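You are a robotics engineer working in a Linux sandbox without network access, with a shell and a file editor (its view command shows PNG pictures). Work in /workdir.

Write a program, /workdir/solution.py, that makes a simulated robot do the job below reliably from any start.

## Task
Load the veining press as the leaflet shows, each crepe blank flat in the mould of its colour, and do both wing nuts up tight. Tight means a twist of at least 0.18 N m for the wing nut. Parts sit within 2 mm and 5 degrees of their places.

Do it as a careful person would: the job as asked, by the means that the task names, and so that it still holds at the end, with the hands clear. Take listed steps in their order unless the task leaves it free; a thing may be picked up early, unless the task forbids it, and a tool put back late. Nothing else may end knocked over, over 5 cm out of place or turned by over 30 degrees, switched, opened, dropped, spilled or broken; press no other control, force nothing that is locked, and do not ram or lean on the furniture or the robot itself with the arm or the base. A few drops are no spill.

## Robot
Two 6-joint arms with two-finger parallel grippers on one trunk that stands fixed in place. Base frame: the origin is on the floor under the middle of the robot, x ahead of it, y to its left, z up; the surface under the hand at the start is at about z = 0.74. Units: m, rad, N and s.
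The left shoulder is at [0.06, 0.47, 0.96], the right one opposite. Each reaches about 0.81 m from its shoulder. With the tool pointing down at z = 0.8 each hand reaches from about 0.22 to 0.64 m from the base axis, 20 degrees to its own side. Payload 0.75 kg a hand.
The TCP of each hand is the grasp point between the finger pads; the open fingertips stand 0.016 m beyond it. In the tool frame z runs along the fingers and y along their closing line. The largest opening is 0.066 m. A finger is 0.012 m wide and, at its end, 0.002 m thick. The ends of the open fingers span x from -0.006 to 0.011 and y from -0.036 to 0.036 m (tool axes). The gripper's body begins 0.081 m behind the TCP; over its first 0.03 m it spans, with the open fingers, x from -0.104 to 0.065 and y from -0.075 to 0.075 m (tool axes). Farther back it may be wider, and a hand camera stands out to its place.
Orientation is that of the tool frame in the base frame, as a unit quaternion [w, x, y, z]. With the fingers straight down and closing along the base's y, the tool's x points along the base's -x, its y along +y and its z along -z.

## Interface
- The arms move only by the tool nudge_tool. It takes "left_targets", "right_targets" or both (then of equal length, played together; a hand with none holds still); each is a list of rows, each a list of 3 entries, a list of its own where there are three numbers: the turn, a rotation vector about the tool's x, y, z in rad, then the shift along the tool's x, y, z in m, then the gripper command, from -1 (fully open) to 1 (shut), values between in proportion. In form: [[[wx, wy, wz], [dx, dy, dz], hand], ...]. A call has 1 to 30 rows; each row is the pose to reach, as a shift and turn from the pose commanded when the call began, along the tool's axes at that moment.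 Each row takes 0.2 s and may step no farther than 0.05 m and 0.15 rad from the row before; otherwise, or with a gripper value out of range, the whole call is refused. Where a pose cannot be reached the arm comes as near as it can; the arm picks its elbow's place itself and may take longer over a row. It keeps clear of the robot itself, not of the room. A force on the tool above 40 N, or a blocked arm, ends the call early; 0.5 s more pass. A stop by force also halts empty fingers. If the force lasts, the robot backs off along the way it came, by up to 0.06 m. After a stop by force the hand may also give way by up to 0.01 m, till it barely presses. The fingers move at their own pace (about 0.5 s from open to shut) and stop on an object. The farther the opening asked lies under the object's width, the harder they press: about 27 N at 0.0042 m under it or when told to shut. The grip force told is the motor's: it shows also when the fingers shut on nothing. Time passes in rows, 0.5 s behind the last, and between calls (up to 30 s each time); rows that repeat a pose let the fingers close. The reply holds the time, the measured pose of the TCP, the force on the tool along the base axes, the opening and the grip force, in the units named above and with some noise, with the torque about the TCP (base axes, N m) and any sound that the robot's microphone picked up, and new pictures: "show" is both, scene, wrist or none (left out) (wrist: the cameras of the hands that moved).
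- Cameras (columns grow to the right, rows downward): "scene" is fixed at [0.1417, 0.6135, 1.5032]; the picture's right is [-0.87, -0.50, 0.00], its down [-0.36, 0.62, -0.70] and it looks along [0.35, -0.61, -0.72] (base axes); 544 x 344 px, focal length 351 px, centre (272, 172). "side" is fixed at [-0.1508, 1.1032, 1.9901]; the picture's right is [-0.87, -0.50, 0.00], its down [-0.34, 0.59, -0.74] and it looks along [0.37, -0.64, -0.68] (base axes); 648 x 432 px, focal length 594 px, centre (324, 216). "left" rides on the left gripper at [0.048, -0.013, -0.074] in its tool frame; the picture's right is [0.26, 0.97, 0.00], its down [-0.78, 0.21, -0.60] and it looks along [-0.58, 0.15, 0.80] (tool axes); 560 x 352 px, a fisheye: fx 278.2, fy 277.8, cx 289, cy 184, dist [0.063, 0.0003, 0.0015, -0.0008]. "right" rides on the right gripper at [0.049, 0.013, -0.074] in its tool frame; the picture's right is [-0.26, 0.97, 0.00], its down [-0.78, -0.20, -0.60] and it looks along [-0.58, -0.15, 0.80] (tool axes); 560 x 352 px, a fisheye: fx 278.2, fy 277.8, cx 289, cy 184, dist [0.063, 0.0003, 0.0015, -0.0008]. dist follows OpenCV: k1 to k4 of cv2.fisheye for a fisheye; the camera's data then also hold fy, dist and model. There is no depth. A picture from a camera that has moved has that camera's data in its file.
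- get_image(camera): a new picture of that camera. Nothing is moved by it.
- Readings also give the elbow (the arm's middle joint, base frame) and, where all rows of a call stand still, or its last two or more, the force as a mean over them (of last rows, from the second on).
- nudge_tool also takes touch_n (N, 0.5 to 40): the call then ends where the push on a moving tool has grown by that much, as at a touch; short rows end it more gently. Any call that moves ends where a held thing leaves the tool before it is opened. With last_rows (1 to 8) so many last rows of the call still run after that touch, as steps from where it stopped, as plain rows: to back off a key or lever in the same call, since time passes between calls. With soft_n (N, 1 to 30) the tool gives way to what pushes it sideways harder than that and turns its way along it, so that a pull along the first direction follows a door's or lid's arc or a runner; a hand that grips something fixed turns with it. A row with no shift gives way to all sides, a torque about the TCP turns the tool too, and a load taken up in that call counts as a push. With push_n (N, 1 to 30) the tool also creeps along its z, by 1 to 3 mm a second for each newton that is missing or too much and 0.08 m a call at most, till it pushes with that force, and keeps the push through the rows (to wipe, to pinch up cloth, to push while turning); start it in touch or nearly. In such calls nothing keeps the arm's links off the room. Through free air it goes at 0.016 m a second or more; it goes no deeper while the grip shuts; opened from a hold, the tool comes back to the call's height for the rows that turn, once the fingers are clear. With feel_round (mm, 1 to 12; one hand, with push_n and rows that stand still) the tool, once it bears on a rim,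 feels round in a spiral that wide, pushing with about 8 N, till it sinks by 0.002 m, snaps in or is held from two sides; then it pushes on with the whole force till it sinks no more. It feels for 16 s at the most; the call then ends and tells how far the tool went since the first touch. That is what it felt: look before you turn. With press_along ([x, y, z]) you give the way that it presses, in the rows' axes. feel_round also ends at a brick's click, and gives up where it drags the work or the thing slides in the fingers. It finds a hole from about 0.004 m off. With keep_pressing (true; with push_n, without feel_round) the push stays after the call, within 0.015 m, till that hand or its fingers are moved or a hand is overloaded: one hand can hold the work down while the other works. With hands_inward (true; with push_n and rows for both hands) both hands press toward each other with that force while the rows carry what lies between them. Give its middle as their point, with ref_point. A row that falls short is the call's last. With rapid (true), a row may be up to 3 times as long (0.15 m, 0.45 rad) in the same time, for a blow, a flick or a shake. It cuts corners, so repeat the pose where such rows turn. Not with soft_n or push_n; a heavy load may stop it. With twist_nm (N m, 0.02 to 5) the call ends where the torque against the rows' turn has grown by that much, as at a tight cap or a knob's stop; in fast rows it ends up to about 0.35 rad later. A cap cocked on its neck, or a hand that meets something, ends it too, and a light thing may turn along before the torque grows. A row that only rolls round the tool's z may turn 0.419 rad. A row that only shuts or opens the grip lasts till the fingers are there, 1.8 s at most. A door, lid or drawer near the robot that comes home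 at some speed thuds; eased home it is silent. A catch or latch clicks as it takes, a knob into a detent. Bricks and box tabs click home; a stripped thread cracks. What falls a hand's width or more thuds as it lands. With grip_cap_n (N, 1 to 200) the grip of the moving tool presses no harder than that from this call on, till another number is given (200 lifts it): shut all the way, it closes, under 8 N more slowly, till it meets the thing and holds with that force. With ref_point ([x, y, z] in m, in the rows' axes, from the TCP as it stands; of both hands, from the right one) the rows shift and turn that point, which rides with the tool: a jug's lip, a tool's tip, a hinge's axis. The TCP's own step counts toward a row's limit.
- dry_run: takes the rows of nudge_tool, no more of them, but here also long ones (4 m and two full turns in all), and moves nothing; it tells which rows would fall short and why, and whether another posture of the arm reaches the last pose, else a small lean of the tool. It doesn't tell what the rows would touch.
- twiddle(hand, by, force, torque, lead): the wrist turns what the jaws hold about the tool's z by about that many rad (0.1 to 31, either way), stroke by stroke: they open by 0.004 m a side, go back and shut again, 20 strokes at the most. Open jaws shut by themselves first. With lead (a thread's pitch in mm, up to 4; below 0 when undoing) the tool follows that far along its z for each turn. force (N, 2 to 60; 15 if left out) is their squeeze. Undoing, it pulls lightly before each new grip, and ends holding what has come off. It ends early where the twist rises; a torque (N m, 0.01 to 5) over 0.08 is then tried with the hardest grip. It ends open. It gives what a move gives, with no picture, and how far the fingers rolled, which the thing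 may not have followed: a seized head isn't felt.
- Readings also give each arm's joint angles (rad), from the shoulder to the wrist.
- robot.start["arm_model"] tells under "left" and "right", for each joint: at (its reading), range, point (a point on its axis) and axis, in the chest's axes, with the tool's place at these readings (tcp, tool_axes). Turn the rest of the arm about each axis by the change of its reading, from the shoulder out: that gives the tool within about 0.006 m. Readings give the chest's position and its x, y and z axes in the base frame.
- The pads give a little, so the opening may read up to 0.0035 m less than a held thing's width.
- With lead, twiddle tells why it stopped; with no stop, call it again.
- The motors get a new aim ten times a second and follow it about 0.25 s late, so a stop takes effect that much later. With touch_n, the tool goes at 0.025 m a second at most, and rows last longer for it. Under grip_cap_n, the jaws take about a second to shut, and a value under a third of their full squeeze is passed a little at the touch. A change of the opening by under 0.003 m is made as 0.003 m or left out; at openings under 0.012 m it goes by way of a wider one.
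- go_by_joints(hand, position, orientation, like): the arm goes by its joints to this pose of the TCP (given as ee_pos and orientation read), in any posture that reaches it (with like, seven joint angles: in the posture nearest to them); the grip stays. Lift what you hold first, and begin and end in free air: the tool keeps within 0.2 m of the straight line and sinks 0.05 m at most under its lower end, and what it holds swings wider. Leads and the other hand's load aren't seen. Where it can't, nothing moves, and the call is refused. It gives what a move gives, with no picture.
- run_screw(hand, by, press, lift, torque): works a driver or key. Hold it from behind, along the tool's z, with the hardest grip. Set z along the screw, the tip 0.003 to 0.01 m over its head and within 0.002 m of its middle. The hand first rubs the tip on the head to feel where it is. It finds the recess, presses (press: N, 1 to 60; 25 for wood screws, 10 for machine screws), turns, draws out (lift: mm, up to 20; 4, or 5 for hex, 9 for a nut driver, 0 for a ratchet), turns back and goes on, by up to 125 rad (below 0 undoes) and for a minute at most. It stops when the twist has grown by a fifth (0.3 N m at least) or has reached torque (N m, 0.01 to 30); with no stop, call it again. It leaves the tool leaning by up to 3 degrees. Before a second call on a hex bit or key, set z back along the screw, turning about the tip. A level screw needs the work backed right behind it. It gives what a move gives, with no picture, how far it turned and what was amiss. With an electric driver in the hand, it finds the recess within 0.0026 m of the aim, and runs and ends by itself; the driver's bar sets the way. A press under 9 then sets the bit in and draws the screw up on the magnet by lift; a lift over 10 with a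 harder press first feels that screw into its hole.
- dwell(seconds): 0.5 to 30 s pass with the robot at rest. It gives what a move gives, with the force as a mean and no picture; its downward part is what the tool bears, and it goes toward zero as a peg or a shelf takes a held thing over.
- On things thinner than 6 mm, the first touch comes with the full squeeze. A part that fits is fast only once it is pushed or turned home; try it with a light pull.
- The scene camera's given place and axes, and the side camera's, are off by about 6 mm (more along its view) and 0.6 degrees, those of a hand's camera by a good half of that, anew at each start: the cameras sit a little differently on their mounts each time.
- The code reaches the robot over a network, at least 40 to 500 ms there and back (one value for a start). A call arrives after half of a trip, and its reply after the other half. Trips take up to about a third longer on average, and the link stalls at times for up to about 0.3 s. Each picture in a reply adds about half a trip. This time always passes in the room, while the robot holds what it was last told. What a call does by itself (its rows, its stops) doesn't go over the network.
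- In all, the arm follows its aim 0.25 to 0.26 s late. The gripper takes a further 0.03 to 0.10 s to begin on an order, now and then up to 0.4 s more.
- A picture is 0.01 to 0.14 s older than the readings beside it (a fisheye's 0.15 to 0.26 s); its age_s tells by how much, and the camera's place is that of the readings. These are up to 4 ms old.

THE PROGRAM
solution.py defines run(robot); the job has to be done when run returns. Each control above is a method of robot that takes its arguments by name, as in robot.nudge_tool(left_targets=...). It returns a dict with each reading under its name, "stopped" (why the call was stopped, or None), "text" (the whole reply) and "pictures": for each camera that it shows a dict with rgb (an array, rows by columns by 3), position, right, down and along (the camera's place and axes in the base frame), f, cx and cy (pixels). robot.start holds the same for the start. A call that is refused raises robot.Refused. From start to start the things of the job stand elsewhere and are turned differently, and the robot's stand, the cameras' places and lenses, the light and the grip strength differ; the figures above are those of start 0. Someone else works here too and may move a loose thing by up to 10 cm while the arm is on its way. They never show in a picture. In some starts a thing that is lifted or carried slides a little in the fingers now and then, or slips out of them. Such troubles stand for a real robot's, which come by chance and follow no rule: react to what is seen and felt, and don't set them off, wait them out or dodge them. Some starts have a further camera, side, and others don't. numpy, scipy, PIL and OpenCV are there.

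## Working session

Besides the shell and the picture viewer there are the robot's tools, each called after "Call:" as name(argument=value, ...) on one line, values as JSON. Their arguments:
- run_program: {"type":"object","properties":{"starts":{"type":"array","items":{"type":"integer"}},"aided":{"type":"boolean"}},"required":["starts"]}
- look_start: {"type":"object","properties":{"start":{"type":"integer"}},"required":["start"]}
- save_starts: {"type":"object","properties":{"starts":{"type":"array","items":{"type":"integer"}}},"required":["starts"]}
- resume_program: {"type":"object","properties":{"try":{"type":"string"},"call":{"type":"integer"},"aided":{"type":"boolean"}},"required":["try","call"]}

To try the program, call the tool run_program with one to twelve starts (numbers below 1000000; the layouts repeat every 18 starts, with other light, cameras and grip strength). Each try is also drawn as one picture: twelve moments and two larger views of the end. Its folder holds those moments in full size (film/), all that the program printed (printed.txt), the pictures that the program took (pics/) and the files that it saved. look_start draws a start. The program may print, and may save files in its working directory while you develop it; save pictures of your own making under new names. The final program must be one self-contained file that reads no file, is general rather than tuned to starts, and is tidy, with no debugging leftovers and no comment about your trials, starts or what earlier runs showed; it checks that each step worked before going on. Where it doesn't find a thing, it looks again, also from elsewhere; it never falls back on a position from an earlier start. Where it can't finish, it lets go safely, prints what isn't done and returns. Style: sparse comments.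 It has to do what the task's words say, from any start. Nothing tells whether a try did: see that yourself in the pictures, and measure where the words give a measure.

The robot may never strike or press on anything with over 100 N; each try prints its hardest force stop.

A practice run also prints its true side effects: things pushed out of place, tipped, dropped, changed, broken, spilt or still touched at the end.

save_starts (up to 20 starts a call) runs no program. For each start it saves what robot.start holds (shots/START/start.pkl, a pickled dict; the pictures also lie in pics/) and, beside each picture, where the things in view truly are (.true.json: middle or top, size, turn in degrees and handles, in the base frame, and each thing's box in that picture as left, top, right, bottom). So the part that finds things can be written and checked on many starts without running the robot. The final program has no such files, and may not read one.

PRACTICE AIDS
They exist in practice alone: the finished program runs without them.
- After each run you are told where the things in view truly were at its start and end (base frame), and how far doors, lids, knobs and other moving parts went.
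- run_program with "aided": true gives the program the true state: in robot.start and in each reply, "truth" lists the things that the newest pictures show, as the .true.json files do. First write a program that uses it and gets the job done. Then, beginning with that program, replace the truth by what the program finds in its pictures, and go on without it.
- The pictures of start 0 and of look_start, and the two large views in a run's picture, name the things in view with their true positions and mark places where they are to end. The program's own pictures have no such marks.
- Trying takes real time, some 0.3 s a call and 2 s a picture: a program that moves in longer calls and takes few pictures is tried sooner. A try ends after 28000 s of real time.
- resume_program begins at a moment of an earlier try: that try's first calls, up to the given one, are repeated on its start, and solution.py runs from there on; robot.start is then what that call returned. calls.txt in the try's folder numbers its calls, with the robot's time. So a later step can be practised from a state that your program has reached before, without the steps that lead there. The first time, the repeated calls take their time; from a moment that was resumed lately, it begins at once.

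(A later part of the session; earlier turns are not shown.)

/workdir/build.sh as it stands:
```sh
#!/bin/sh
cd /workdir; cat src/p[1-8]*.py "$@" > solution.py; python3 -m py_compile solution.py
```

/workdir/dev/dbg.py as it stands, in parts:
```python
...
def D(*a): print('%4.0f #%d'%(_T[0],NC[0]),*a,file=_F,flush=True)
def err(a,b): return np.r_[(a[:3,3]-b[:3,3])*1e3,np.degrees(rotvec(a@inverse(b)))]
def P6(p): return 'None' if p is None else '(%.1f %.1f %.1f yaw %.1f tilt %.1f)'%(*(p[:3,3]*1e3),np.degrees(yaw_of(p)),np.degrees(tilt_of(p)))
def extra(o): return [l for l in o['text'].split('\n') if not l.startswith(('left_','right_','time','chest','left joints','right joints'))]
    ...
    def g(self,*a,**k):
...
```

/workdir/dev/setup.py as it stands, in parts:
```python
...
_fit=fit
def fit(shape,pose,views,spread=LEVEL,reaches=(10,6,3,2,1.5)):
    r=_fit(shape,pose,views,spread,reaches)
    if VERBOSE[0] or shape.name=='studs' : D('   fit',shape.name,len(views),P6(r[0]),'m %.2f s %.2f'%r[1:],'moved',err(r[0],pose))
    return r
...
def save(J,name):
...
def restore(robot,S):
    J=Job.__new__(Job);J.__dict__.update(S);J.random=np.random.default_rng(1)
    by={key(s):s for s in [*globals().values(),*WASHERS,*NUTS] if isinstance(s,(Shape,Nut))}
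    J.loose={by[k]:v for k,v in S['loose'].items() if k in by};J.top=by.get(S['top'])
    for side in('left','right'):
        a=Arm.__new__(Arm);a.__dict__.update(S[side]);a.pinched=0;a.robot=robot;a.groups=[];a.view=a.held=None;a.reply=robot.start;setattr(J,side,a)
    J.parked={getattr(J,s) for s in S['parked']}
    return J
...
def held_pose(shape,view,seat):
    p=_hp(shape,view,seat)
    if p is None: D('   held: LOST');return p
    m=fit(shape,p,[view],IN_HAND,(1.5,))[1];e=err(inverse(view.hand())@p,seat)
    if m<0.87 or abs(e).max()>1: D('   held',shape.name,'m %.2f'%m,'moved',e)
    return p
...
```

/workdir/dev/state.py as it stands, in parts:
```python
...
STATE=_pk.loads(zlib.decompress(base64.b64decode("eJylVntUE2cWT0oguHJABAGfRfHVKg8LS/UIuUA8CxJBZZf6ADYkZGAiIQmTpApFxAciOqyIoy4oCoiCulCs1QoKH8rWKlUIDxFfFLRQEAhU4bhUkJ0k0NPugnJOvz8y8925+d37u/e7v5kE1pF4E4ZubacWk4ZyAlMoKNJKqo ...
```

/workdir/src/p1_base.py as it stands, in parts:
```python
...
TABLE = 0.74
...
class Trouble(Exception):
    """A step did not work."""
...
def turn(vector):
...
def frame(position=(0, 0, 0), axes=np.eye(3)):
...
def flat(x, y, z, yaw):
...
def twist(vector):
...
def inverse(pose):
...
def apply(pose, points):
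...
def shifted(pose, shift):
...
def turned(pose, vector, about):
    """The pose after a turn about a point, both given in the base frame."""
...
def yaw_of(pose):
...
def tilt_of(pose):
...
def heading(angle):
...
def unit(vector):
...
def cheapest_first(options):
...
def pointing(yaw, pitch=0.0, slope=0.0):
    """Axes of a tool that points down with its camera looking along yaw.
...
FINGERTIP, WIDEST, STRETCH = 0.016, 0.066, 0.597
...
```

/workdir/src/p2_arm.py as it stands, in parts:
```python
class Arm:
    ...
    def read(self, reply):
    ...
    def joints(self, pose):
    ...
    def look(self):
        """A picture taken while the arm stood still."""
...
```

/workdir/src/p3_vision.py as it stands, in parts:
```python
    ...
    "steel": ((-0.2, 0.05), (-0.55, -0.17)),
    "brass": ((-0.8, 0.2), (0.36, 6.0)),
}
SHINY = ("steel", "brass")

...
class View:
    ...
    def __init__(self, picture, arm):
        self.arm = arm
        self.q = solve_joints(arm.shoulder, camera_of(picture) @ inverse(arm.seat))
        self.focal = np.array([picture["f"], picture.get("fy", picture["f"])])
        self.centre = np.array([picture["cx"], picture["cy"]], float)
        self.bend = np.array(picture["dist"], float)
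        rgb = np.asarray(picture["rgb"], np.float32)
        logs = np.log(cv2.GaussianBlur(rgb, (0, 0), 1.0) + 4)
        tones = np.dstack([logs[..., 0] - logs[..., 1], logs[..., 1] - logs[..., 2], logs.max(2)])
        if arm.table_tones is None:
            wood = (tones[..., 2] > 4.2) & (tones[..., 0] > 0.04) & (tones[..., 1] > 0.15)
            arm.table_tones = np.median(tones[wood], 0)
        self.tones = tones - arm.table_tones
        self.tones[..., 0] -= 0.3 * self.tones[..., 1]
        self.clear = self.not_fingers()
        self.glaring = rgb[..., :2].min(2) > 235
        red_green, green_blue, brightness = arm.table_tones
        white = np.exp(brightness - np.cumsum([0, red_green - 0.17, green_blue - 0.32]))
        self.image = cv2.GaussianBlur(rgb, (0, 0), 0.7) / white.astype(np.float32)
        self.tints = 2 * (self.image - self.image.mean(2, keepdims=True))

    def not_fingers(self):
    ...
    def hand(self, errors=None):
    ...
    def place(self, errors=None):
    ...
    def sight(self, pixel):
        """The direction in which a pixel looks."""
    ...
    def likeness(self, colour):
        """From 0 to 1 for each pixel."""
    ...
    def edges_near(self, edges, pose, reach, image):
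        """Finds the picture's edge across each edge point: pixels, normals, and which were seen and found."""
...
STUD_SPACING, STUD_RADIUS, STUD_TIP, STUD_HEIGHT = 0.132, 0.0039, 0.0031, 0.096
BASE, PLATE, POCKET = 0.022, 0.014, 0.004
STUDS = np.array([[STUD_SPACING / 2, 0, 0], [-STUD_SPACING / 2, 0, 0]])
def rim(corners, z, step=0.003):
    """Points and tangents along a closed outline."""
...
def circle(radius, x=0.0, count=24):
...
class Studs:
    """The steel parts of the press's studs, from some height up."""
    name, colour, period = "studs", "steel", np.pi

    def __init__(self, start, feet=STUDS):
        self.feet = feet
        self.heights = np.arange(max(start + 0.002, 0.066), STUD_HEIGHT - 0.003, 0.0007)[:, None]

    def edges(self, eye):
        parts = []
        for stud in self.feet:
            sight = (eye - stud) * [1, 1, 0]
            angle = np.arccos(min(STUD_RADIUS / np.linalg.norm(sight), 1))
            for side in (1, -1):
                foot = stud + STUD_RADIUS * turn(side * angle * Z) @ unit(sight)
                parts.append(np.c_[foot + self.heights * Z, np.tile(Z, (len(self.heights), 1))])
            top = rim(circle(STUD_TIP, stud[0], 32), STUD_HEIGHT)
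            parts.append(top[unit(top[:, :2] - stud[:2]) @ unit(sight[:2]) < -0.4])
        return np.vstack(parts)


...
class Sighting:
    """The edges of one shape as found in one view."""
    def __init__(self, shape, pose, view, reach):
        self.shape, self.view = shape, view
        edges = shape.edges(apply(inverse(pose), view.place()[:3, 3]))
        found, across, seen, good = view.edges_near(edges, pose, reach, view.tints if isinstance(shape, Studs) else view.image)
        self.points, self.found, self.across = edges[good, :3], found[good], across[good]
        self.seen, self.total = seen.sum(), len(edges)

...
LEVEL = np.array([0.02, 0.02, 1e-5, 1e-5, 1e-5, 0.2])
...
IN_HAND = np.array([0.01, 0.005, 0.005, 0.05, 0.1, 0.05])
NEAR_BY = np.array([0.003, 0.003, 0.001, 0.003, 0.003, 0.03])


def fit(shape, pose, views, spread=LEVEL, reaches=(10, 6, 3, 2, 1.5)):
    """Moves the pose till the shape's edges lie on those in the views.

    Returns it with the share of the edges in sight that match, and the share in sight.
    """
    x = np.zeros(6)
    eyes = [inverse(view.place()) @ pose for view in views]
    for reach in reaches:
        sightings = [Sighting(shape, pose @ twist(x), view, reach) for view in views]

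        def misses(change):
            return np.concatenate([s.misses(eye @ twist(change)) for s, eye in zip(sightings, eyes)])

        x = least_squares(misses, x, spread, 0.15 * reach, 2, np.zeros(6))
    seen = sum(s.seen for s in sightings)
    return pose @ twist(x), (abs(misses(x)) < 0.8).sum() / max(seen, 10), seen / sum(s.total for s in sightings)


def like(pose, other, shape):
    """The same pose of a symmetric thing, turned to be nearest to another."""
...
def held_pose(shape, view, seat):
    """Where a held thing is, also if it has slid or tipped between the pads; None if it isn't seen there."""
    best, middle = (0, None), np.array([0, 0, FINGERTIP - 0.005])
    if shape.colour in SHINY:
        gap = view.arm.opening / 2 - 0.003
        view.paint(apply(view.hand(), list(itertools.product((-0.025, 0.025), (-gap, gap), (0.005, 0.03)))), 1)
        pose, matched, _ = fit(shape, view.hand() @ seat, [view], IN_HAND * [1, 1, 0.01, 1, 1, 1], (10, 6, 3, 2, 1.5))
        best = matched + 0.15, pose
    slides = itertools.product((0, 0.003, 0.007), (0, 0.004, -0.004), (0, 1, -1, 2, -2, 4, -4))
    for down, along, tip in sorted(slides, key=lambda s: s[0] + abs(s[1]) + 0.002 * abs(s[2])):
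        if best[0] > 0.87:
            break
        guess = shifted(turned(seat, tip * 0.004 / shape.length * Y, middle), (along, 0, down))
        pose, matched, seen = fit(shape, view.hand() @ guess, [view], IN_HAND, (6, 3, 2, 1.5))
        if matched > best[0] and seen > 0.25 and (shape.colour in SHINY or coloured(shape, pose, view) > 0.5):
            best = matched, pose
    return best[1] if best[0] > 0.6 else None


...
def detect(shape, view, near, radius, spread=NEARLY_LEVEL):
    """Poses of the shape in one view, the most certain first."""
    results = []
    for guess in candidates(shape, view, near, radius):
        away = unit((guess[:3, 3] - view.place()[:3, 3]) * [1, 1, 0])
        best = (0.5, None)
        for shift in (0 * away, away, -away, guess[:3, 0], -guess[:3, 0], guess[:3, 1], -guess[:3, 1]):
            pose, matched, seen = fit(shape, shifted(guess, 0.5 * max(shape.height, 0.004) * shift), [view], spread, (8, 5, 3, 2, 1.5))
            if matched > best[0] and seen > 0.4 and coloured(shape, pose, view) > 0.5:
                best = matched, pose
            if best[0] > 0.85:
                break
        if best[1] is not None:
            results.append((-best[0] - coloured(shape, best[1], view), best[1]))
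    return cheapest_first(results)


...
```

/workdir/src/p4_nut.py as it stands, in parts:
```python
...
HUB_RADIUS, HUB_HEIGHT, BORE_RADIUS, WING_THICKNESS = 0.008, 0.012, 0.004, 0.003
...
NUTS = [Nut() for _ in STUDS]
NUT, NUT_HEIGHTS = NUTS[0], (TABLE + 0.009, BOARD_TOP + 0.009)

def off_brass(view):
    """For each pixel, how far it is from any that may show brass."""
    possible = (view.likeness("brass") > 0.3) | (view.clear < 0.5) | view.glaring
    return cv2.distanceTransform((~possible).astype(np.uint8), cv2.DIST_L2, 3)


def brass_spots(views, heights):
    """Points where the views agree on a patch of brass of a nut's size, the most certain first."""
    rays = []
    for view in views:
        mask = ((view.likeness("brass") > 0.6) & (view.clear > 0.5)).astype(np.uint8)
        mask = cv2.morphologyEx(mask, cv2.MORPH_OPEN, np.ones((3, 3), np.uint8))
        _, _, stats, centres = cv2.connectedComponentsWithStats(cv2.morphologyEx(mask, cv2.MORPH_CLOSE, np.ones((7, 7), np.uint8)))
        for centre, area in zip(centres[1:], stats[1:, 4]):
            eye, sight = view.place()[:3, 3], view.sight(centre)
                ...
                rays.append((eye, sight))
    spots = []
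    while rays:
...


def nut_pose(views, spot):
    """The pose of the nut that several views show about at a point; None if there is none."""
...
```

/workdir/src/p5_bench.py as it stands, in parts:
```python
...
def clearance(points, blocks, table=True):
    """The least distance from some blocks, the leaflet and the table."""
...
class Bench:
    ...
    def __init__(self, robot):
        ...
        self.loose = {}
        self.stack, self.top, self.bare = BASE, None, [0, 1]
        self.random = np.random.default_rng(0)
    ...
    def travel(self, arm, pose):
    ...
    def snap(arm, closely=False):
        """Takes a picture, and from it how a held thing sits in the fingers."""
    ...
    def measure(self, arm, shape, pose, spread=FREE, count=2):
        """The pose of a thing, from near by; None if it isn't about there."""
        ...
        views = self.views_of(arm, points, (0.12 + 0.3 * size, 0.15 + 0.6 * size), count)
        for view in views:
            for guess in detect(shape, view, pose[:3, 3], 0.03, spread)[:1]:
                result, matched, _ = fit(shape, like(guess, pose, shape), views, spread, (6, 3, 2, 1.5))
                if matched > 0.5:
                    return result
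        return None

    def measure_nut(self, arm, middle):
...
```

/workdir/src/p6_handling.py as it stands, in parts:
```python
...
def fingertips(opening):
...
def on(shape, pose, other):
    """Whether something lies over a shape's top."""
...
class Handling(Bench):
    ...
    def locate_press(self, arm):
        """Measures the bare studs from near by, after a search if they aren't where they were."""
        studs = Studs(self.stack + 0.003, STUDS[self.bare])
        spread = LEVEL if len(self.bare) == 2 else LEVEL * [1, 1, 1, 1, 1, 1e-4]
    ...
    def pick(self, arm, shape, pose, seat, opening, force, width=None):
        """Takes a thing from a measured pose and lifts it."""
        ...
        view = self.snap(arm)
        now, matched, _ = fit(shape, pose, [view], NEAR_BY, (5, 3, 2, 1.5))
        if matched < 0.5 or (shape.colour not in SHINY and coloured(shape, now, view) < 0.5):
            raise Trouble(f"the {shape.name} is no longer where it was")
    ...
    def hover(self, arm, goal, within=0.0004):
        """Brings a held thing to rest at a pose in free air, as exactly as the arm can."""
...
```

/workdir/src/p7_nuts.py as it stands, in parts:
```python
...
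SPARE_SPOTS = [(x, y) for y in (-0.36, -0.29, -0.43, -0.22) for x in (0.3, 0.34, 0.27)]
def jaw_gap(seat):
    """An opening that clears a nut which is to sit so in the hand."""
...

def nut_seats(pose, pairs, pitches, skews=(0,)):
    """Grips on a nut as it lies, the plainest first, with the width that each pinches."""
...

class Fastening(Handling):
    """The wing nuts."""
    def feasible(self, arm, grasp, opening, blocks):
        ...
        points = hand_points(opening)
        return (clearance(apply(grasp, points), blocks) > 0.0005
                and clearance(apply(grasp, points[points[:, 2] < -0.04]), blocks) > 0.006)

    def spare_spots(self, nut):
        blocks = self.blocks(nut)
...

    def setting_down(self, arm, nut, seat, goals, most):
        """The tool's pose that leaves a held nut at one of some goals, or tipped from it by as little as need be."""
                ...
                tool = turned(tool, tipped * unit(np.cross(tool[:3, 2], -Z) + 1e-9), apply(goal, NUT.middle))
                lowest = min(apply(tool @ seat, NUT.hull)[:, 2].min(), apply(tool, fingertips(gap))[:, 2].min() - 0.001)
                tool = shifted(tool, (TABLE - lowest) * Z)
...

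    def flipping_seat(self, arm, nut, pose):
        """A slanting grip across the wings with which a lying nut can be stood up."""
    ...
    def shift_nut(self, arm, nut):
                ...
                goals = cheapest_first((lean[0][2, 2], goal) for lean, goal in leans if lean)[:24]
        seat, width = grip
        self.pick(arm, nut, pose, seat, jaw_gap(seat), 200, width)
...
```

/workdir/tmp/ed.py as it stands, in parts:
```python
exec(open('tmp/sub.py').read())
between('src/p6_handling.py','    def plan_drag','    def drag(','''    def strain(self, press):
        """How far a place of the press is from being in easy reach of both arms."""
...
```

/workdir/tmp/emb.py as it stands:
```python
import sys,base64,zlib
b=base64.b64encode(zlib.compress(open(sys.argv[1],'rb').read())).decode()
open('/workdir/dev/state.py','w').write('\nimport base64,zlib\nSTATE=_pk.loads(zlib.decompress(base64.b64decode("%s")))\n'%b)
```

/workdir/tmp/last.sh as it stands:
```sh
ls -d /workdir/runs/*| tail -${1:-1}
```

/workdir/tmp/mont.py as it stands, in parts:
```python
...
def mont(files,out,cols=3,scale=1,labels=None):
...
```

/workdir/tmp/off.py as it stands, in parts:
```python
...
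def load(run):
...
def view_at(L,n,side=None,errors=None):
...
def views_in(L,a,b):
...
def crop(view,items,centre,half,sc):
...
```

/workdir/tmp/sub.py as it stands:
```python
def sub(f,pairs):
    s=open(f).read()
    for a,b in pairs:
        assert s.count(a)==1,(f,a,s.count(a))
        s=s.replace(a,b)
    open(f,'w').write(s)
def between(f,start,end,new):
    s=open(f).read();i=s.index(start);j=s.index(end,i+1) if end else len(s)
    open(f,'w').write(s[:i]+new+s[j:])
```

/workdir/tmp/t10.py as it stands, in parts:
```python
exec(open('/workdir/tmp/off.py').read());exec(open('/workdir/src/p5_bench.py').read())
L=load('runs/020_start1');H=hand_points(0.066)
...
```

```bash
cd /workdir && python3 - <<'EOF'
import sys;sys.path.insert(0,'tmp')
from sub import *
sub('src/p3_vision.py',[("        self.glaring = rgb[..., :2].min(2) > 235\n",""),
('''    "brass": ((-0.8, 0.2), (0.36, 6.0)),
''','''    "brass": ((-0.8, 0.2), (0.36, 6.0)),
    "gleam": ((-0.4, -0.11), (-0.12, 0.6)),
''')])
sub('src/p4_nut.py',[('''def off_brass(view):
    """For each pixel, how far it is from any that may show brass."""
    possible = (view.likeness("brass") > 0.3) | (view.clear < 0.5) | view.glaring
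''','''def brassiness(view):
    return np.maximum(view.likeness("brass"), view.likeness("gleam") * (view.tones[..., 2] > 0.05))


def off_brass(view):
    """For each pixel, how far it is from any that may show brass."""
    possible = (brassiness(view) > 0.3) | (view.clear < 0.5) | (view.image[..., :2].min(2) > view.brightest)
'''),('''(view.likeness("brass") > 0.6)''','''(brassiness(view) > 0.6)''')])
sub('src/p4_nut.py',[("(view.image[..., :2].min(2) > view.brightest)","view.glaring")])
sub('src/p3_vision.py',[("        self.clear = self.not_fingers()\n","        self.clear, self.glaring = self.not_fingers(), rgb[..., :2].min(2) > 235\n")])
between('src/p7_nuts.py','def nut_seats(','class Fastening','''def nut_seat(pose, pair, side, skew, pitch, share=0.0, depth=0.008):
    """A grip on a nut as it lies. The fingertips go so far past the lower of the points, or down to what it lies on."""
    start, end = apply(pose, pair)
    line = side * unit(end - start)
    yaw = np.arctan2(-line[0], line[1]) + skew
    axes = pointing(yaw, pitch, share * np.arcsin(line[2]))
    tip = (start + end) / 2 + np.clip(0.012 * pitch, -0.004, 0.004) * heading(yaw)
    low = max(min(start[2], end[2]) - depth, apply(pose, NUT.hull)[:, 2].min() - 0.0005)
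    tip[2] = low + 0.006 * abs(axes[2, 0]) + np.linalg.norm(end - start) / 2 * abs(axes[2, 1])
    return inverse(frame(tip - FINGERTIP * axes[:, 2], axes)) @ pose


def rough_grips(pose):
    """Grips that will do for moving a nut, the plainest first, each with the width that it pinches."""
    for skew in (0, 0.15, -0.15, 0.3, -0.3, 0.45, -0.45):
        for pair in (SPAN, HUB, ENDS, *SLANTS):
            start, end = apply(pose, pair)
            if abs(unit(end - start)[2]) < 0.65:
                for pitch in sorted(np.arange(-0.7, 0.95, 0.1), key=abs):
                    for side, share, depth in itertools.product((1, -1), (0, 0.7), (0.008, 0.003)):
                        yield nut_seat(pose, pair, side, skew, pitch, share, depth), 0.8 * np.linalg.norm((end - start)[:2])


def left_tipped(seat):
    """How far from upright a nut so held must be left, as the hand can't lean farther over the table."""
    return np.arccos(-seat[2, 2]) - (0.85 if seat[0, 2] < 0 else 0.66)


''')
between('src/p7_nuts.py','    def flipping_seat(','        seat, width = grip','''    def flipping_seat(self, arm, pose, blocks):
        """A slanting grip across the wings with which a lying nut can be stood up."""
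        pitches = np.arange(-0.7, 0.9, 0.05) if abs(pose[2, 0]) < 0.4 else []
        seats = [(pitch, nut_seat(pose, SPAN, side, 0, pitch)) for pitch in pitches for side in (1, -1)]
        seats = cheapest_first((abs(left_tipped(s) - 0.15) + 0.1 * abs(pitch), s) for pitch, s in seats if left_tipped(s) < 0.5)
        return next((seat for seat in seats if self.feasible(arm, pose @ inverse(seat), jaw_gap(seat), blocks)), None)

    def lying_places(self, arm, spots, blocks):
        """Poses of a lying nut from which it is easily stood up, also if it lands somewhat turned."""
        options = []
        for x, y in spots[:5]:
            goals = [flat(x, y, TABLE + HUB_RADIUS, yaw) @ frame(axes=turn(1.5 * X)) for yaw in np.arange(16) * np.pi / 8]
            seats = [self.flipping_seat(arm, goal, blocks) for goal in goals]
            tipped = np.array([1 if seat is None else left_tipped(seat) for seat in seats])
            options += zip(tipped + np.roll(tipped, 1) + np.roll(tipped, -1), goals)
        return [goal @ flat(0, 0, 0, yaw) for goal in cheapest_first(options)[:12] for yaw in (0, np.pi)]

    def shift_nut(self, arm, nut):
        """Stands a nut up on a spare spot, or lays it there so that this can be done next."""
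        pose, blocks = self.loose[nut], self.blocks(nut)
        spots = [(x, y) for x, y in SPARE_SPOTS if clearance(np.array([[x, y, TABLE]]), blocks, False) > 0.045]
        goals = [flat(x, y, TABLE, yaw) for x, y in spots for yaw in np.arange(16) * np.pi / 8]
        grip = self.flipping_seat(arm, pose, blocks) if tilt_of(pose) > 0.5 else None, 0.032
        if grip[0] is None:
            grip = next((g for g in rough_grips(pose) if self.feasible(arm, pose @ inverse(g[0]), jaw_gap(g[0]), blocks)), None)
            if grip is None:
                raise Trouble("a wing nut can't be taken as it lies")
            if left_tipped(grip[0]) > 0.3:
                goals = self.lying_places(arm, spots, blocks)
''')
between('src/p7_nuts.py','    def spare_spots(','    def setting_down','')
sub('src/p7_nuts.py',[("clearance(apply(grasp, points), blocks) > 0.0005","clearance(apply(grasp, points) + 0.002 * Z, blocks) > 0.0005"),("blocks) > 0.006)","blocks) > 0.008)"),
("fingertips(gap))[:, 2].min() - 0.001)","fingertips(gap))[:, 2].min())")])
EOF
cat > dev/e25.py <<'EOF'

def truth(arm,name):
    return [([round(v,4) for v in t['centre']],t.get('yaw'),t.get('tilt')) for t in arm.reply.get('truth',[]) if name in t['name']]
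@guarded
def run(robot):
    J=restore(robot,STATE);arm=J.right
    for n in NUTS[::-1]:
        for k in range(4):
            t=_tm.process_time();J.shift_nut(arm,n);D('cpu',_tm.process_time()-t,'left at',P6(J.loose[n]))
            J.loose[n]=J.measure(arm,n,J.loose[n]);D(truth(arm,'nut'))
            if tilt_of(J.loose[n])<0.15: break
    save(J,'s3')
EOF
cat > tmp/v.py <<'EOF'
exec(open('/workdir/tmp/off.py').read())
L=load('last');vs=views_in(L,93,99)[-3:]
s=brass_spots(vs,[0.749]);print(s);print(nut_pose(vs,s[0]))
EOF
python3 tmp/v.py
./build.sh dev/dbg.py dev/setup.py dev/state.py dev/e25.py
```

```text
[array([ 0.34, -0.42,  0.75])]
[[-0.88  0.26 -0.4   0.34]
 [-0.36  0.2   0.91 -0.43]
 [ 0.32  0.94 -0.08  0.75]
 [ 0.    0.    0.    1.  ]]
```

Call:
resume_program(try="036_start1", call=549, aided=true)

```text
start 1: the program ran to its end; ended at 1137 s after 12 calls; force stops 0; side effects: press nut is still touched; picture: runs/039_start1/film.png
truly, at the start (base frame, m): veining press base middle [0.534, 0.103, 0.788], turned -11.0 degrees; leaf mould middle [0.564, 0.377, 0.773], turned -86.0 degrees; wired leaf blank middle [0.682, -0.205, 0.767], turned -90.0 degrees; petal mould middle [0.412, 0.366, 0.773], turned -86.0 degrees; wired petal blank middle [0.617, -0.205, 0.767], turned -90.0 degrees; cover mould middle [0.64, 0.383, 0.773], turned -86.0 degrees; pressure plate middle [0.488, 0.371, 0.773], turned -86.0 degrees; thick washer middle [0.481, -0.145, 0.767], turned -90.0 degrees; thick washer middle [0.482, -0.265, 0.767], turned -90.0 degrees; wing nut middle [0.532, -0.089, 0.75], turned 25.0 degrees; wing nut middle [0.51, -0.302, 0.766], turned -11.0 degrees; blank board middle [0.582, -0.205, 0.755], turned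 -90.0 degrees; blue linen napkin middle [0.527, -0.51, 0.76], its own corners [[0.515, -0.512, 0.741], [0.455, -0.566, 0.741], [0.544, -0.542, 0.787], [0.643, -0.487, 0.741]], 16% lying open
truly, at the end (base frame, m): veining press base middle [0.31, -0.019, 0.788], turned -14.0 degrees; leaf mould middle [0.309, -0.019, 0.769], turned 166.0 degrees; petal mould middle [0.309, -0.019, 0.783], turned 166.0 degrees; cover mould middle [0.309, -0.019, 0.797], turned 166.0 degrees; pressure plate middle [0.309, -0.019, 0.811], turned 166.0 degrees; thick washer middle [0.374, -0.035, 0.819], turned 50.0 degrees; wing nut middle [0.532, -0.089, 0.75], turned 25.0 degrees; wing nut middle [0.424, -0.329, 0.815], turned 64.0 degrees; blank board middle [0.504, -0.244, 0.755], turned -96.0 degrees; blue linen napkin middle [0.527, -0.51, 0.76], its own corners [[0.515, -0.512, 0.741], [0.455, -0.566, 0.741], [0.544, -0.542, 0.787], [0.643, -0.487, 0.741]], 16% lying open; mould board middle [0.526, 0.374, 0.753], turned -86.0 degrees; yellow t-shirt middle [0.568, 0.668, 0.775], its own corners (two of the hem, then the upper outer ends) [[0.628, 0.693, 0.741], [0.577, 0.646, 0.741], [0.464, 0.68, 0.742], [0.544, 0.708, 0.741]], the middle of its top edge [0.552, 0.689, 0.817], 17% lying open
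```

```bash
cd /workdir && cat $(sh tmp/last.sh)/dbg.txt
```

```text
   0 #0 pick wing nut at (426.1 -322.3 765.9 yaw -17.9 tilt 89.8) toolz [ 0.16  0.5  -0.85] tooly [ 0.95 -0.31  0.  ] seat [11.91  0.02 17.05] (np.float64(0.047510705176810414), 200, 0.032)
1137 #12 Traceback (most recent call last):
  File "solution.py", line 1518, in run
    try: f(robot)
         ~^^^^^^^
  File "solution.py", line 1579, in run
    t=_tm.process_time();J.shift_nut(arm,n);D('cpu',_tm.process_time()-t,'left at',P6(J.loose[n]))
                         ~~~~~~~~~~~^^^^^^^
  File "solution.py", line 1368, in shift_nut
    self.pick(arm, nut, pose, seat, jaw_gap(seat), 200, width)
    ~~~~~~~~~^^^^^^^^^^^^^^^^^^^^^^^^^^^^^^^^^^^^^^^^^^^^^^^^^
  File "solution.py", line 1565, in _p
    _pick(self,arm,shape,pose,seat,*a);D('   picked open %.1f'%(arm.opening*1e3),'vs plan',err(arm.held[1],seat))
    ~~~~~^^^^^^^^^^^^^^^^^^^^^^^^^^^^^
  File "solution.py", line 1235, in pick
    self.snap(arm, width is None)
    ~~~~~~~~~^^^^^^^^^^^^^^^^^^^^
  File "solution.py", line 997, in snap
    raise Trouble(f"the {shape.name} is not in the fingers as it was")
<run_path>.Trouble: the wing nut is not in the fingers as it was

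1137 #12 cpu 0
```

```bash
cd /workdir && cat > tmp/v.py <<'EOF'
exec(open('/workdir/tmp/off.py').read())
L=load('last');vs=views_in(L,1,36)
print([(v.n,round(v.opening*1e3,1)) for v in vs])
p=flat(.4261,-.3223,.7659,np.radians(-17.9))@frame(axes=turn(np.pi/2*X))
mont([crop(v,[(NUT,p)] if v is vs[0] else [],apply(v.hand(),[0,0,0.011]),110,3) for v in vs],'tmp/m1.png',4,labels=[str(v.n) for v in vs])
EOF
python3 tmp/v.py; tail -13 runs/039_start1/calls.txt | cut -c1-250
```

```text
[(3, 47.7), (12, 0.8)]
549 1116.8 s nudge_tool
550 1118.1 s nudge_tool
551 1124.8 s nudge_tool
552 1125.7 s nudge_tool
553 1127.4 s nudge_tool
554 1128.7 s nudge_tool
555 1129.7 s nudge_tool
556 1130.7 s nudge_tool
557 1132.0 s nudge_tool
558 1133.0 s nudge_tool
559 1134.3 s nudge_tool
560 1136.0 s nudge_tool
561 1136.8 s nudge_tool
```

View /workdir/tmp/m1.png

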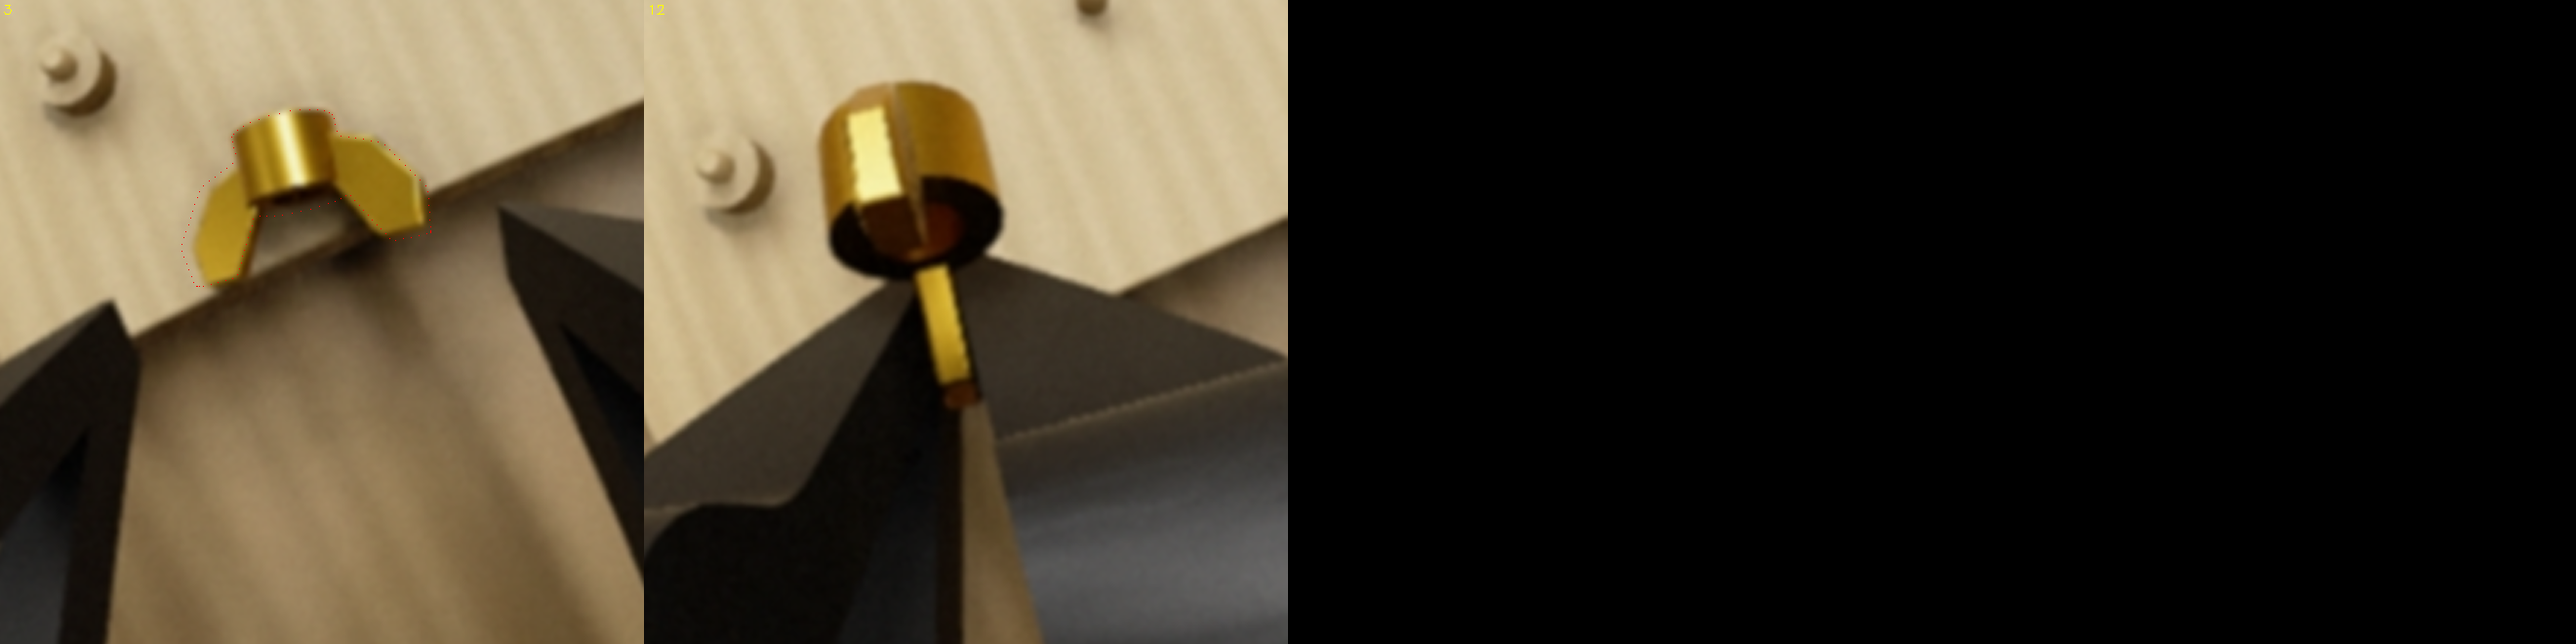

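```bash
cd /workdir && cat >> dev/setup.py <<'EOF'
def truth(arm,name):
    return [([round(v,4) for v in t['centre']],t.get('yaw'),t.get('tilt')) for t in arm.reply.get('truth',[]) if name in t['name']]
EOF
sed -i "s/def P6(p): return 'None' if p is None else '(%.1f %.1f %.1f yaw %.1f tilt %.1f)'%(\*(p\[:3,3\]\*1e3),np.degrees(yaw_of(p)),np.degrees(tilt_of(p)))/def P6(p): return 'None' if p is None else '(%.1f %.1f %.1f yaw %.1f tilt %.1f roll %.0f)'%(*(p[:3,3]*1e3),np.degrees(yaw_of(p)),np.degrees(tilt_of(p)),np.degrees(np.arcsin(p[2,0])))/" dev/dbg.py
cat > dev/e26.py <<'EOF'

@guarded
def run(robot):
    J=restore(robot,STATE);arm=J.right;n=NUTS[0]
    J.shift_nut(arm,n);J.loose[n]=pose=J.measure(arm,n,J.loose[n]);save(J,'s3')
    seat=min((nut_seat(pose,HUB,s,0,0,0,0.004) for s in(1,-1)),key=lambda s:abs(arm.joints(pose@inverse(s))[5]))
    J.pick(arm,n,pose,seat,0.03,200)
    J.locate_press(arm)
    goals=[J.press@flat(*STUDS[0,:2],STUD_HEIGHT,yaw) for yaw in np.arange(0,6.28,0.1)]
    top=min(goals,key=lambda g:abs(arm.joints(g@inverse(arm.held[1]))[5]+2.7))
    J.travel(arm,shifted(top,0.012*Z)@inverse(arm.held[1]));J.snap(arm,True)
    def st(tag):
        J.snap(arm);now=arm.pose@arm.held[1]
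        D(tag,(now[:3,3]-top[:3,3])*1e3,'yaw %.0f tilt %.1f q6 %.2f'%(np.degrees(yaw_of(now)),np.degrees(tilt_of(now)),arm.q[5]),'open %.1f'%(arm.opening*1e3),arm.reply['right_contact_force'],arm.reply['right_torque'],[t for t in truth(arm,'nut') if t[0][2]>0.8],extra(arm.reply)[:-1])
    J.hover(arm,shifted(top,0.002*Z));st('hover')
    for k in range(3):
        arm.line(shifted(arm.target,-0.003*Z),0.003);st('down')
    g0=arm.target
    for k in range(1,8):
        arm.line(shifted(turned(g0,-0.77*k*Z,top[:3,3]),-0.00015*k*Z));st('turn')
    arm.line(shifted(arm.target,0.012*Z),0.003);st('pull')
    arm.line(shifted(arm.target,-0.008*Z),0.003);st('back')
    arm.grip(0.05);arm.held=None;arm.look();D(truth(arm,'nut'))
    arm.line(shifted(arm.target,0.04*Z));arm.look();D(truth(arm,'nut'),truth(arm,'base'))
EOF
./build.sh dev/dbg.py dev/setup.py dev/state.py dev/e26.py
```

```text
(no output)
```

Call:
resume_program(try="036_start1", call=549, aided=true)

```text
start 1: the program ran to its end; ended at 1267 s after 77 calls; force stops 0; side effects: press nut is still touched; picture: runs/040_start1/film.png
truly, at the start (base frame, m): veining press base middle [0.534, 0.103, 0.788], turned -11.0 degrees; leaf mould middle [0.564, 0.377, 0.773], turned -86.0 degrees; wired leaf blank middle [0.682, -0.205, 0.767], turned -90.0 degrees; petal mould middle [0.412, 0.366, 0.773], turned -86.0 degrees; wired petal blank middle [0.617, -0.205, 0.767], turned -90.0 degrees; cover mould middle [0.64, 0.383, 0.773], turned -86.0 degrees; pressure plate middle [0.488, 0.371, 0.773], turned -86.0 degrees; thick washer middle [0.481, -0.145, 0.767], turned -90.0 degrees; thick washer middle [0.482, -0.265, 0.767], turned -90.0 degrees; wing nut middle [0.532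, -0.089, 0.75], turned 25.0 degrees; wing nut middle [0.51, -0.302, 0.766], turned -11.0 degrees; blank board middle [0.582, -0.205, 0.755], turned -90.0 degrees; blue linen napkin middle [0.527, -0.51, 0.76], its own corners [[0.515, -0.512, 0.741], [0.455, -0.566, 0.741], [0.544, -0.542, 0.787], [0.643, -0.487, 0.741]], 16% lying open
truly, at the end (base frame, m): veining press base middle [0.31, -0.019, 0.788], turned -14.0 degrees; leaf mould middle [0.309, -0.019, 0.769], turned 166.0 degrees; petal mould middle [0.309, -0.019, 0.783], turned 166.0 degrees; cover mould middle [0.309, -0.019, 0.797], turned 166.0 degrees; pressure plate middle [0.309, -0.019, 0.811], turned 166.0 degrees; thick washer middle [0.374, -0.035, 0.819], turned 50.0 degrees; thick washer middle [0.245, -0.003, 0.819], turned 67.0 degrees; wing nut middle [0.305, -0.072, 0.92], turned -48.0 degrees; wing nut middle [0.42, -0.334, 0.766], turned -18.0 degrees; mould board middle [0.526, 0.374, 0.753], turned -86.0 degrees; blank board middle [0.504, -0.245, 0.755], turned -96.0 degrees; yellow t-shirt middle [0.568, 0.668, 0.775], its own corners (two of the hem, then the upper outer ends) [[0.628, 0.693, 0.741], [0.577, 0.646, 0.741], [0.464, 0.68, 0.742], [0.544, 0.708, 0.741]], the middle of its top edge [0.552, 0.689, 0.817], 17% lying open
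```

```bash
cd /workdir && cat $(sh tmp/last.sh)/dbg.txt
```

```text
   0 #0 pick wing nut at (533.1 -87.3 740.2 yaw -154.5 tilt 0.6 roll -0) toolz [ 0.09  0.04 -1.  ] tooly [-0.43  0.9   0.  ] seat [ 1.15 -0.05 15.9 ] (np.float64(0.026070144647308342), 200, np.float64(0.012799605733278457))
1134 #13    held wing nut m 0.73 moved [-1.64 -1.04  0.16  0.48 -0.62  0.37]
1134 #13    picked open 14.7 vs plan [ 0.99 -1.3   3.77  0.52 -0.14  0.44]
1134 #13 setting_down right wing nut -> pos [ 299.67 -361.03  759.8 ] toolz [-0.09 -0.02 -1.  ]
1166 #28 measure right wing nut -> (302.4 -363.2 740.0 yaw -0.3 tilt 0.5 roll 1)
1166 #28 SAVED s3 at call 28
1166 #28 pick wing nut at (302.4 -363.2 740.0 yaw -0.3 tilt 0.5 roll 1) toolz [-0.  0. -1.] tooly [ 0.  1. -0.] seat [-0.06  0.02 18.98] (0.03, 200)
1179 #37    held wing nut m 0.64 moved [ 0.37 -1.91  0.01 -0.25 -0.35  0.02]
1179 #37    picked open 14.7 vs plan [-0.12 -1.17  0.43 -0.27 -0.41 -0.14]
1185 #39    held wing nut m 0.63 moved [ 0.07 -0.18  0.    0.83 -0.22  0.08]
1188 #41    held wing nut m 0.69 moved [-0.07  0.14 -0.   -0.39 -0.12 -0.22]
1188 #41    fit studs 2 (310.0 -17.8 740.0 yaw -14.1 tilt 0.0 roll -0) m 0.54 s 1.00 moved [-0.93  0.13 -0.    0.    0.   -0.28]
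1193 #43    held wing nut m 0.70 moved [ 0.04 -0.    0.01 -0.19  0.41  0.2 ]
1196 #45    held wing nut m 0.70 moved [ 0.   -0.02  0.    0.04  0.03 -0.  ]
1201 #47    held wing nut m 0.78 moved [ 0.03 -0.    0.   -0.2  -0.01  0.2 ]
1206 #49    held wing nut m 0.77 moved [-0.15  0.2  -0.   -0.23 -0.73 -0.4 ]
1210 #51    held wing nut m 0.71 moved [ 0.31 -0.25  0.01  0.7   0.8   0.16]
1210 #51 measure right pressure plate -> (321.9 -21.4 804.0 yaw 166.1 tilt 0.0 roll -0)
1210 #51 find right pressure plate -> (321.9 -21.4 804.0 yaw 166.1 tilt 0.0 roll -0)
1214 #53    held wing nut m 0.63 moved [-0.12  0.29 -0.   -1.5  -0.27 -0.26]
1221 #56    held wing nut m 0.75 moved [-0.01 -0.07  0.    0.64 -0.17  0.13]
1221 #56    fit studs 2 (317.4 -20.8 740.0 yaw -14.3 tilt 0.0 roll 0) m 0.35 s 0.96 moved [-4.45  0.6  -0.   -0.   -0.   -0.39]
1226 #58    held wing nut m 0.67 moved [ 0.11 -0.17  0.    0.48  0.15  0.48]
1232 #60    held wing nut m 0.78 moved [ 0.04  0.17  0.   -0.39 -0.06 -0.49]
1235 #62    held wing nut m 0.80 moved [ 0.05 -0.05  0.    0.18  0.02 -0.04]
1235 #62 measure right pressure plate -> (309.1 -18.3 804.0 yaw 166.0 tilt 0.0 roll 0)
1235 #62 find right pressure plate -> (309.1 -18.3 804.0 yaw 166.0 tilt 0.0 roll 0)
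1238 #64    held wing nut m 0.73 moved [ 0.03  0.01  0.   -0.1   0.09  0.08]
1244 #66    held wing nut m 0.64 moved [-0.09  0.13 -0.01 -0.77 -0.13 -0.48]
1244 #66    fit studs 2 (309.6 -17.5 740.0 yaw -14.0 tilt 0.0 roll -0) m 0.53 s 0.93 moved [ 0.49  0.78  0.   -0.   -0.   -0.05]
1248 #68    held wing nut m 0.62 moved [ 0.15 -0.4   0.01  1.2  -0.12  0.49]
1254 #71    held wing nut m 0.85 moved [-0.17  0.51 -0.01 -1.09 -0.43 -0.51]
1258 #73    held wing nut m 0.73 moved [ 0.18 -0.31  0.02  0.9   0.93  0.43]
1258 #73 measure right pressure plate -> (309.0 -18.2 804.0 yaw 166.1 tilt 0.0 roll 0)
1258 #73 find right pressure plate -> (309.0 -18.2 804.0 yaw 166.1 tilt 0.0 roll 0)
1262 #75    held wing nut m 0.78 moved [ 0.02  0.    0.   -0.28 -0.02  0.29]
1266 #77    held wing nut m 0.72 moved [ 0.12  0.15  0.   -0.45 -0.02 -0.39]
1266 #77    fit studs 2 (310.1 -17.9 740.0 yaw -13.8 tilt 0.0 roll -0) m 0.60 s 0.97 moved [ 1.11  0.35 -0.    0.    0.    0.16]
1266 #77 Traceback (most recent call last):
  File "solution.py", line 1518, in run
    try: f(robot)
         ~^^^^^^^
  File "solution.py", line 1580, in run
    J.locate_press(arm)
    ~~~~~~~~~~~~~~^^^^^
  File "solution.py", line 1121, in locate_press
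    raise Trouble("the studs were not found")
<run_path>.Trouble: the studs were not found

1266 #77 cpu 11
```

```bash
cd /workdir && cat > tmp/v.py <<'EOF'
exec(open('/workdir/tmp/off.py').read())
L=load('last');vs=[view_at(L,n) for n in (39,41,64,66,75,77)]
p=flat(.3103,-.0176,.74,np.radians(-14.1))
mont([crop(v,[],apply(p,STUDS[k]+0.087*Z),35,4) for k in (0,1) for v in vs],'tmp/m1.png',6)
EOF
python3 tmp/v.py
```

```text
(no output)
```

View /workdir/tmp/m1.png

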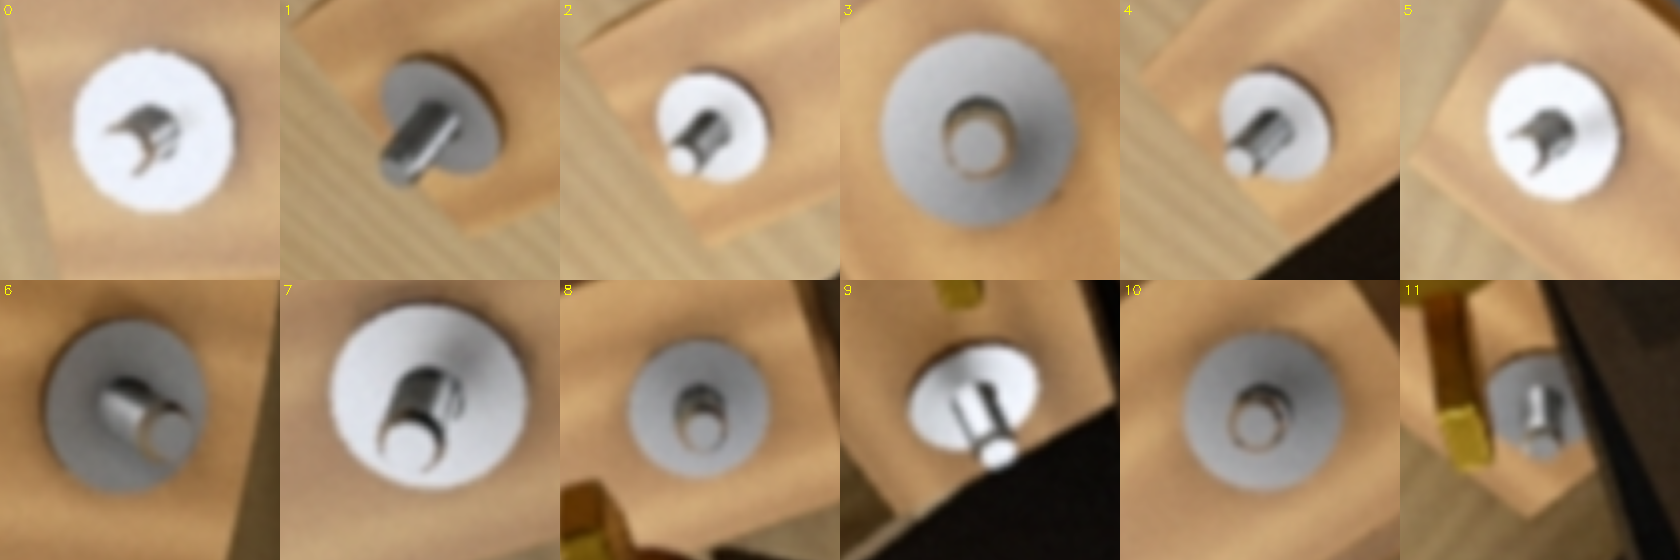

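```bash
cd /workdir && python3 - <<'EOF'
import sys;sys.path.insert(0,'tmp')
from sub import *
sub('src/p3_vision.py',[
('''    """The steel parts of the press's studs, from some height up."""
    name, colour, period = "studs", "steel", np.pi

    def __init__(self, start, feet=STUDS):
        self.feet = feet
        self.heights = np.arange(max(start + 0.002, 0.066), STUD_HEIGHT - 0.003, 0.0007)[:, None]
''','''    """The steel parts of the press's studs over a stack, and the washers on them if there are any."""
    name, colour, period = "studs", "steel", np.pi

    def __init__(self, stack, feet=STUDS, washers=False):
        self.feet, self.stack, self.washers = feet, stack, washers
        self.heights = np.arange(max(stack + 0.005, 0.066), STUD_HEIGHT - 0.003, 0.0007)[:, None]
'''),
('''            parts.append(top[unit(top[:, :2] - stud[:2]) @ unit(sight[:2]) < -0.4])
''','''            parts.append(top[unit(top[:, :2] - stud[:2]) @ unit(sight[:2]) < (0.6 if self.washers else -0.4)])
            if self.washers:
                parts.append(rim(circle(0.012, stud[0], 32), self.stack + 0.003))
'''),
('''        found, across, seen, good = view.edges_near(edges, pose, reach, view.tints if isinstance(shape, Studs) else view.image)
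''','''        image = view.tints if isinstance(shape, Studs) and not shape.washers else view.image
        found, across, seen, good = view.edges_near(edges, pose, reach, image)
'''),
('''def fit(shape, pose, views, spread=LEVEL, reaches=(10, 6, 3, 2, 1.5)):
    """Moves the pose till the shape's edges lie on those in the views.
''','''def fit(shape, pose, views, spread=LEVEL, reaches=(10, 6, 3, 2, 1.5), axes=np.eye(3)):
    """Moves the pose till the shape's edges lie on those in the views. The spread is along the axes.
'''),
('''    eyes = [inverse(view.place()) @ pose for view in views]
    for reach in reaches:
        sightings = [Sighting(shape, pose @ twist(x), view, reach) for view in views]

        def misses(change):
            return np.concatenate([s.misses(eye @ twist(change)) for s, eye in zip(sightings, eyes)])
''','''    eyes = [inverse(view.place()) for view in views]

    def moved(change):
        return shifted(turned(pose, axes @ change[3:], pose[:3, 3]), axes @ change[:3])

    for reach in reaches:
        sightings = [Sighting(shape, moved(x), view, reach) for view in views]

        def misses(change):
            now = moved(change)
            return np.concatenate([s.misses(eye @ now) for s, eye in zip(sightings, eyes)])
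'''),
('    return pose @ twist(x), (abs','    return moved(x), (abs'),
('''IN_HAND * [1, 1, 0.01, 1, 1, 1], (10, 6, 3, 2, 1.5))''','''IN_HAND * [1, 1, 0.01, 1, 1, 1], (10, 6, 3, 2, 1.5), axes)'''),
('''[view], IN_HAND, (6, 3, 2, 1.5))''','''[view], IN_HAND, (6, 3, 2, 1.5), axes)'''),
('''    best, middle = (0, None), np.array([0, 0, FINGERTIP - 0.005])''','''    best, middle, axes = (0, None), np.array([0, 0, FINGERTIP - 0.005]), view.hand()[:3, :3]'''),
('''NEAR_BY = np.array([0.003, 0.003, 0.001, 0.003, 0.003, 0.03])
''',''),
])
sub('src/p6_handling.py',[("Studs(self.stack + 0.003, STUDS[self.bare])","Studs(self.stack, STUDS[self.bare], self.washered)"),
("        now, matched, _ = fit(shape, pose, [view], NEAR_BY, (5, 3, 2, 1.5))\n",
"""        rolling = 0.1 if tilt_of(pose) > 0.5 else 0.003
        spread = np.array([0.003, 0.003, 0.001 if shape.length > 0.1 else 1e-5, rolling, rolling, 0.03])
        now, matched, _ = fit(shape, pose, [view], spread, (8, 5, 3, 2, 1.5))
""")])
sub('src/p5_bench.py',[("self.stack, self.top, self.bare = BASE, None, [0, 1]","self.stack, self.top, self.bare, self.washered = BASE, None, [0, 1], False"),
('''        for view in views:
            for guess in detect(shape, view, pose[:3, 3], 0.03, spread)[:1]:
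                result, matched, _ = fit(shape, like(guess, pose, shape), views, spread, (6, 3, 2, 1.5))
                if matched > 0.5:
                    return result
        return None
''','''        best = (0.5, None)
        for view in views:
            for guess in detect(shape, view, pose[:3, 3], 0.03, spread)[:2]:
                result, matched, _ = fit(shape, like(guess, pose, shape), views, spread, (6, 3, 2, 1.5))
                if matched > best[0]:
                    best = matched, result
        return best[1]
''')])
sub('dev/setup.py',[("def fit(shape,pose,views,spread=LEVEL,reaches=(10,6,3,2,1.5)):\n    r=_fit(shape,pose,views,spread,reaches)","def fit(shape,pose,views,*a,**k):\n    r=_fit(shape,pose,views,*a,**k)"),
("    if m<0.87 or abs(e).max()>1: D(","    if m<0.6 or abs(e[:3]).max()>0.8 or abs(e).max()>3: D("),
("J.random=np.random.default_rng(1)","J.random=np.random.default_rng(1);J.washered=S.get('washered',True)")])
EOF
cat > tmp/v.py <<'EOF'
exec(open('/workdir/tmp/off.py').read())
L=load('last');vs=[view_at(L,n) for n in (39,41,64,66,75,77)]
p=flat(.3113,-.0186,.74,np.radians(-14.6))
for i in (0,2,4):
  for feet in (STUDS,STUDS[:1],STUDS[1:]):
    r=fit(Studs(.078,feet,True),p,vs[i:i+2],LEVEL*([1,1,1,1,1,1] if len(feet)==2 else [1,1,1,1,1,1e-4]),(12,8,5,3,2,1.5));print(apply(r[0],feet)[:,:2].ravel()*1e3,np.array(r[1:]))
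EOF
python3 tmp/v.py; python3 tmp/emb.py runs/040_start1/s3.pkl
sed -i "s/    J.shift_nut(arm,n);J.loose\[n\]=pose=J.measure(arm,n,J.loose\[n\]);save(J,'s3')/    pose=J.loose[n];J.washered=True/" dev/e26.py
./build.sh dev/dbg.py dev/setup.py dev/state.py dev/e26.py
```

```text
[374.19 -33.64 246.08  -1.84] [0.65 1.  ]
[374.52 -33.62] [0.71 1.  ]
[245.86  -1.76] [0.66 1.  ]
[374.86 -33.49 246.69  -1.91] [0.62 0.94]
[375.17 -33.44] [0.81 1.  ]
[245.79  -1.62] [0.77 0.88]
[374.46 -33.47 246.21  -2.22] [0.77 0.96]
[374.47 -33.48] [0.86 1.  ]
[246.28  -2.19] [0.62 0.91]
```

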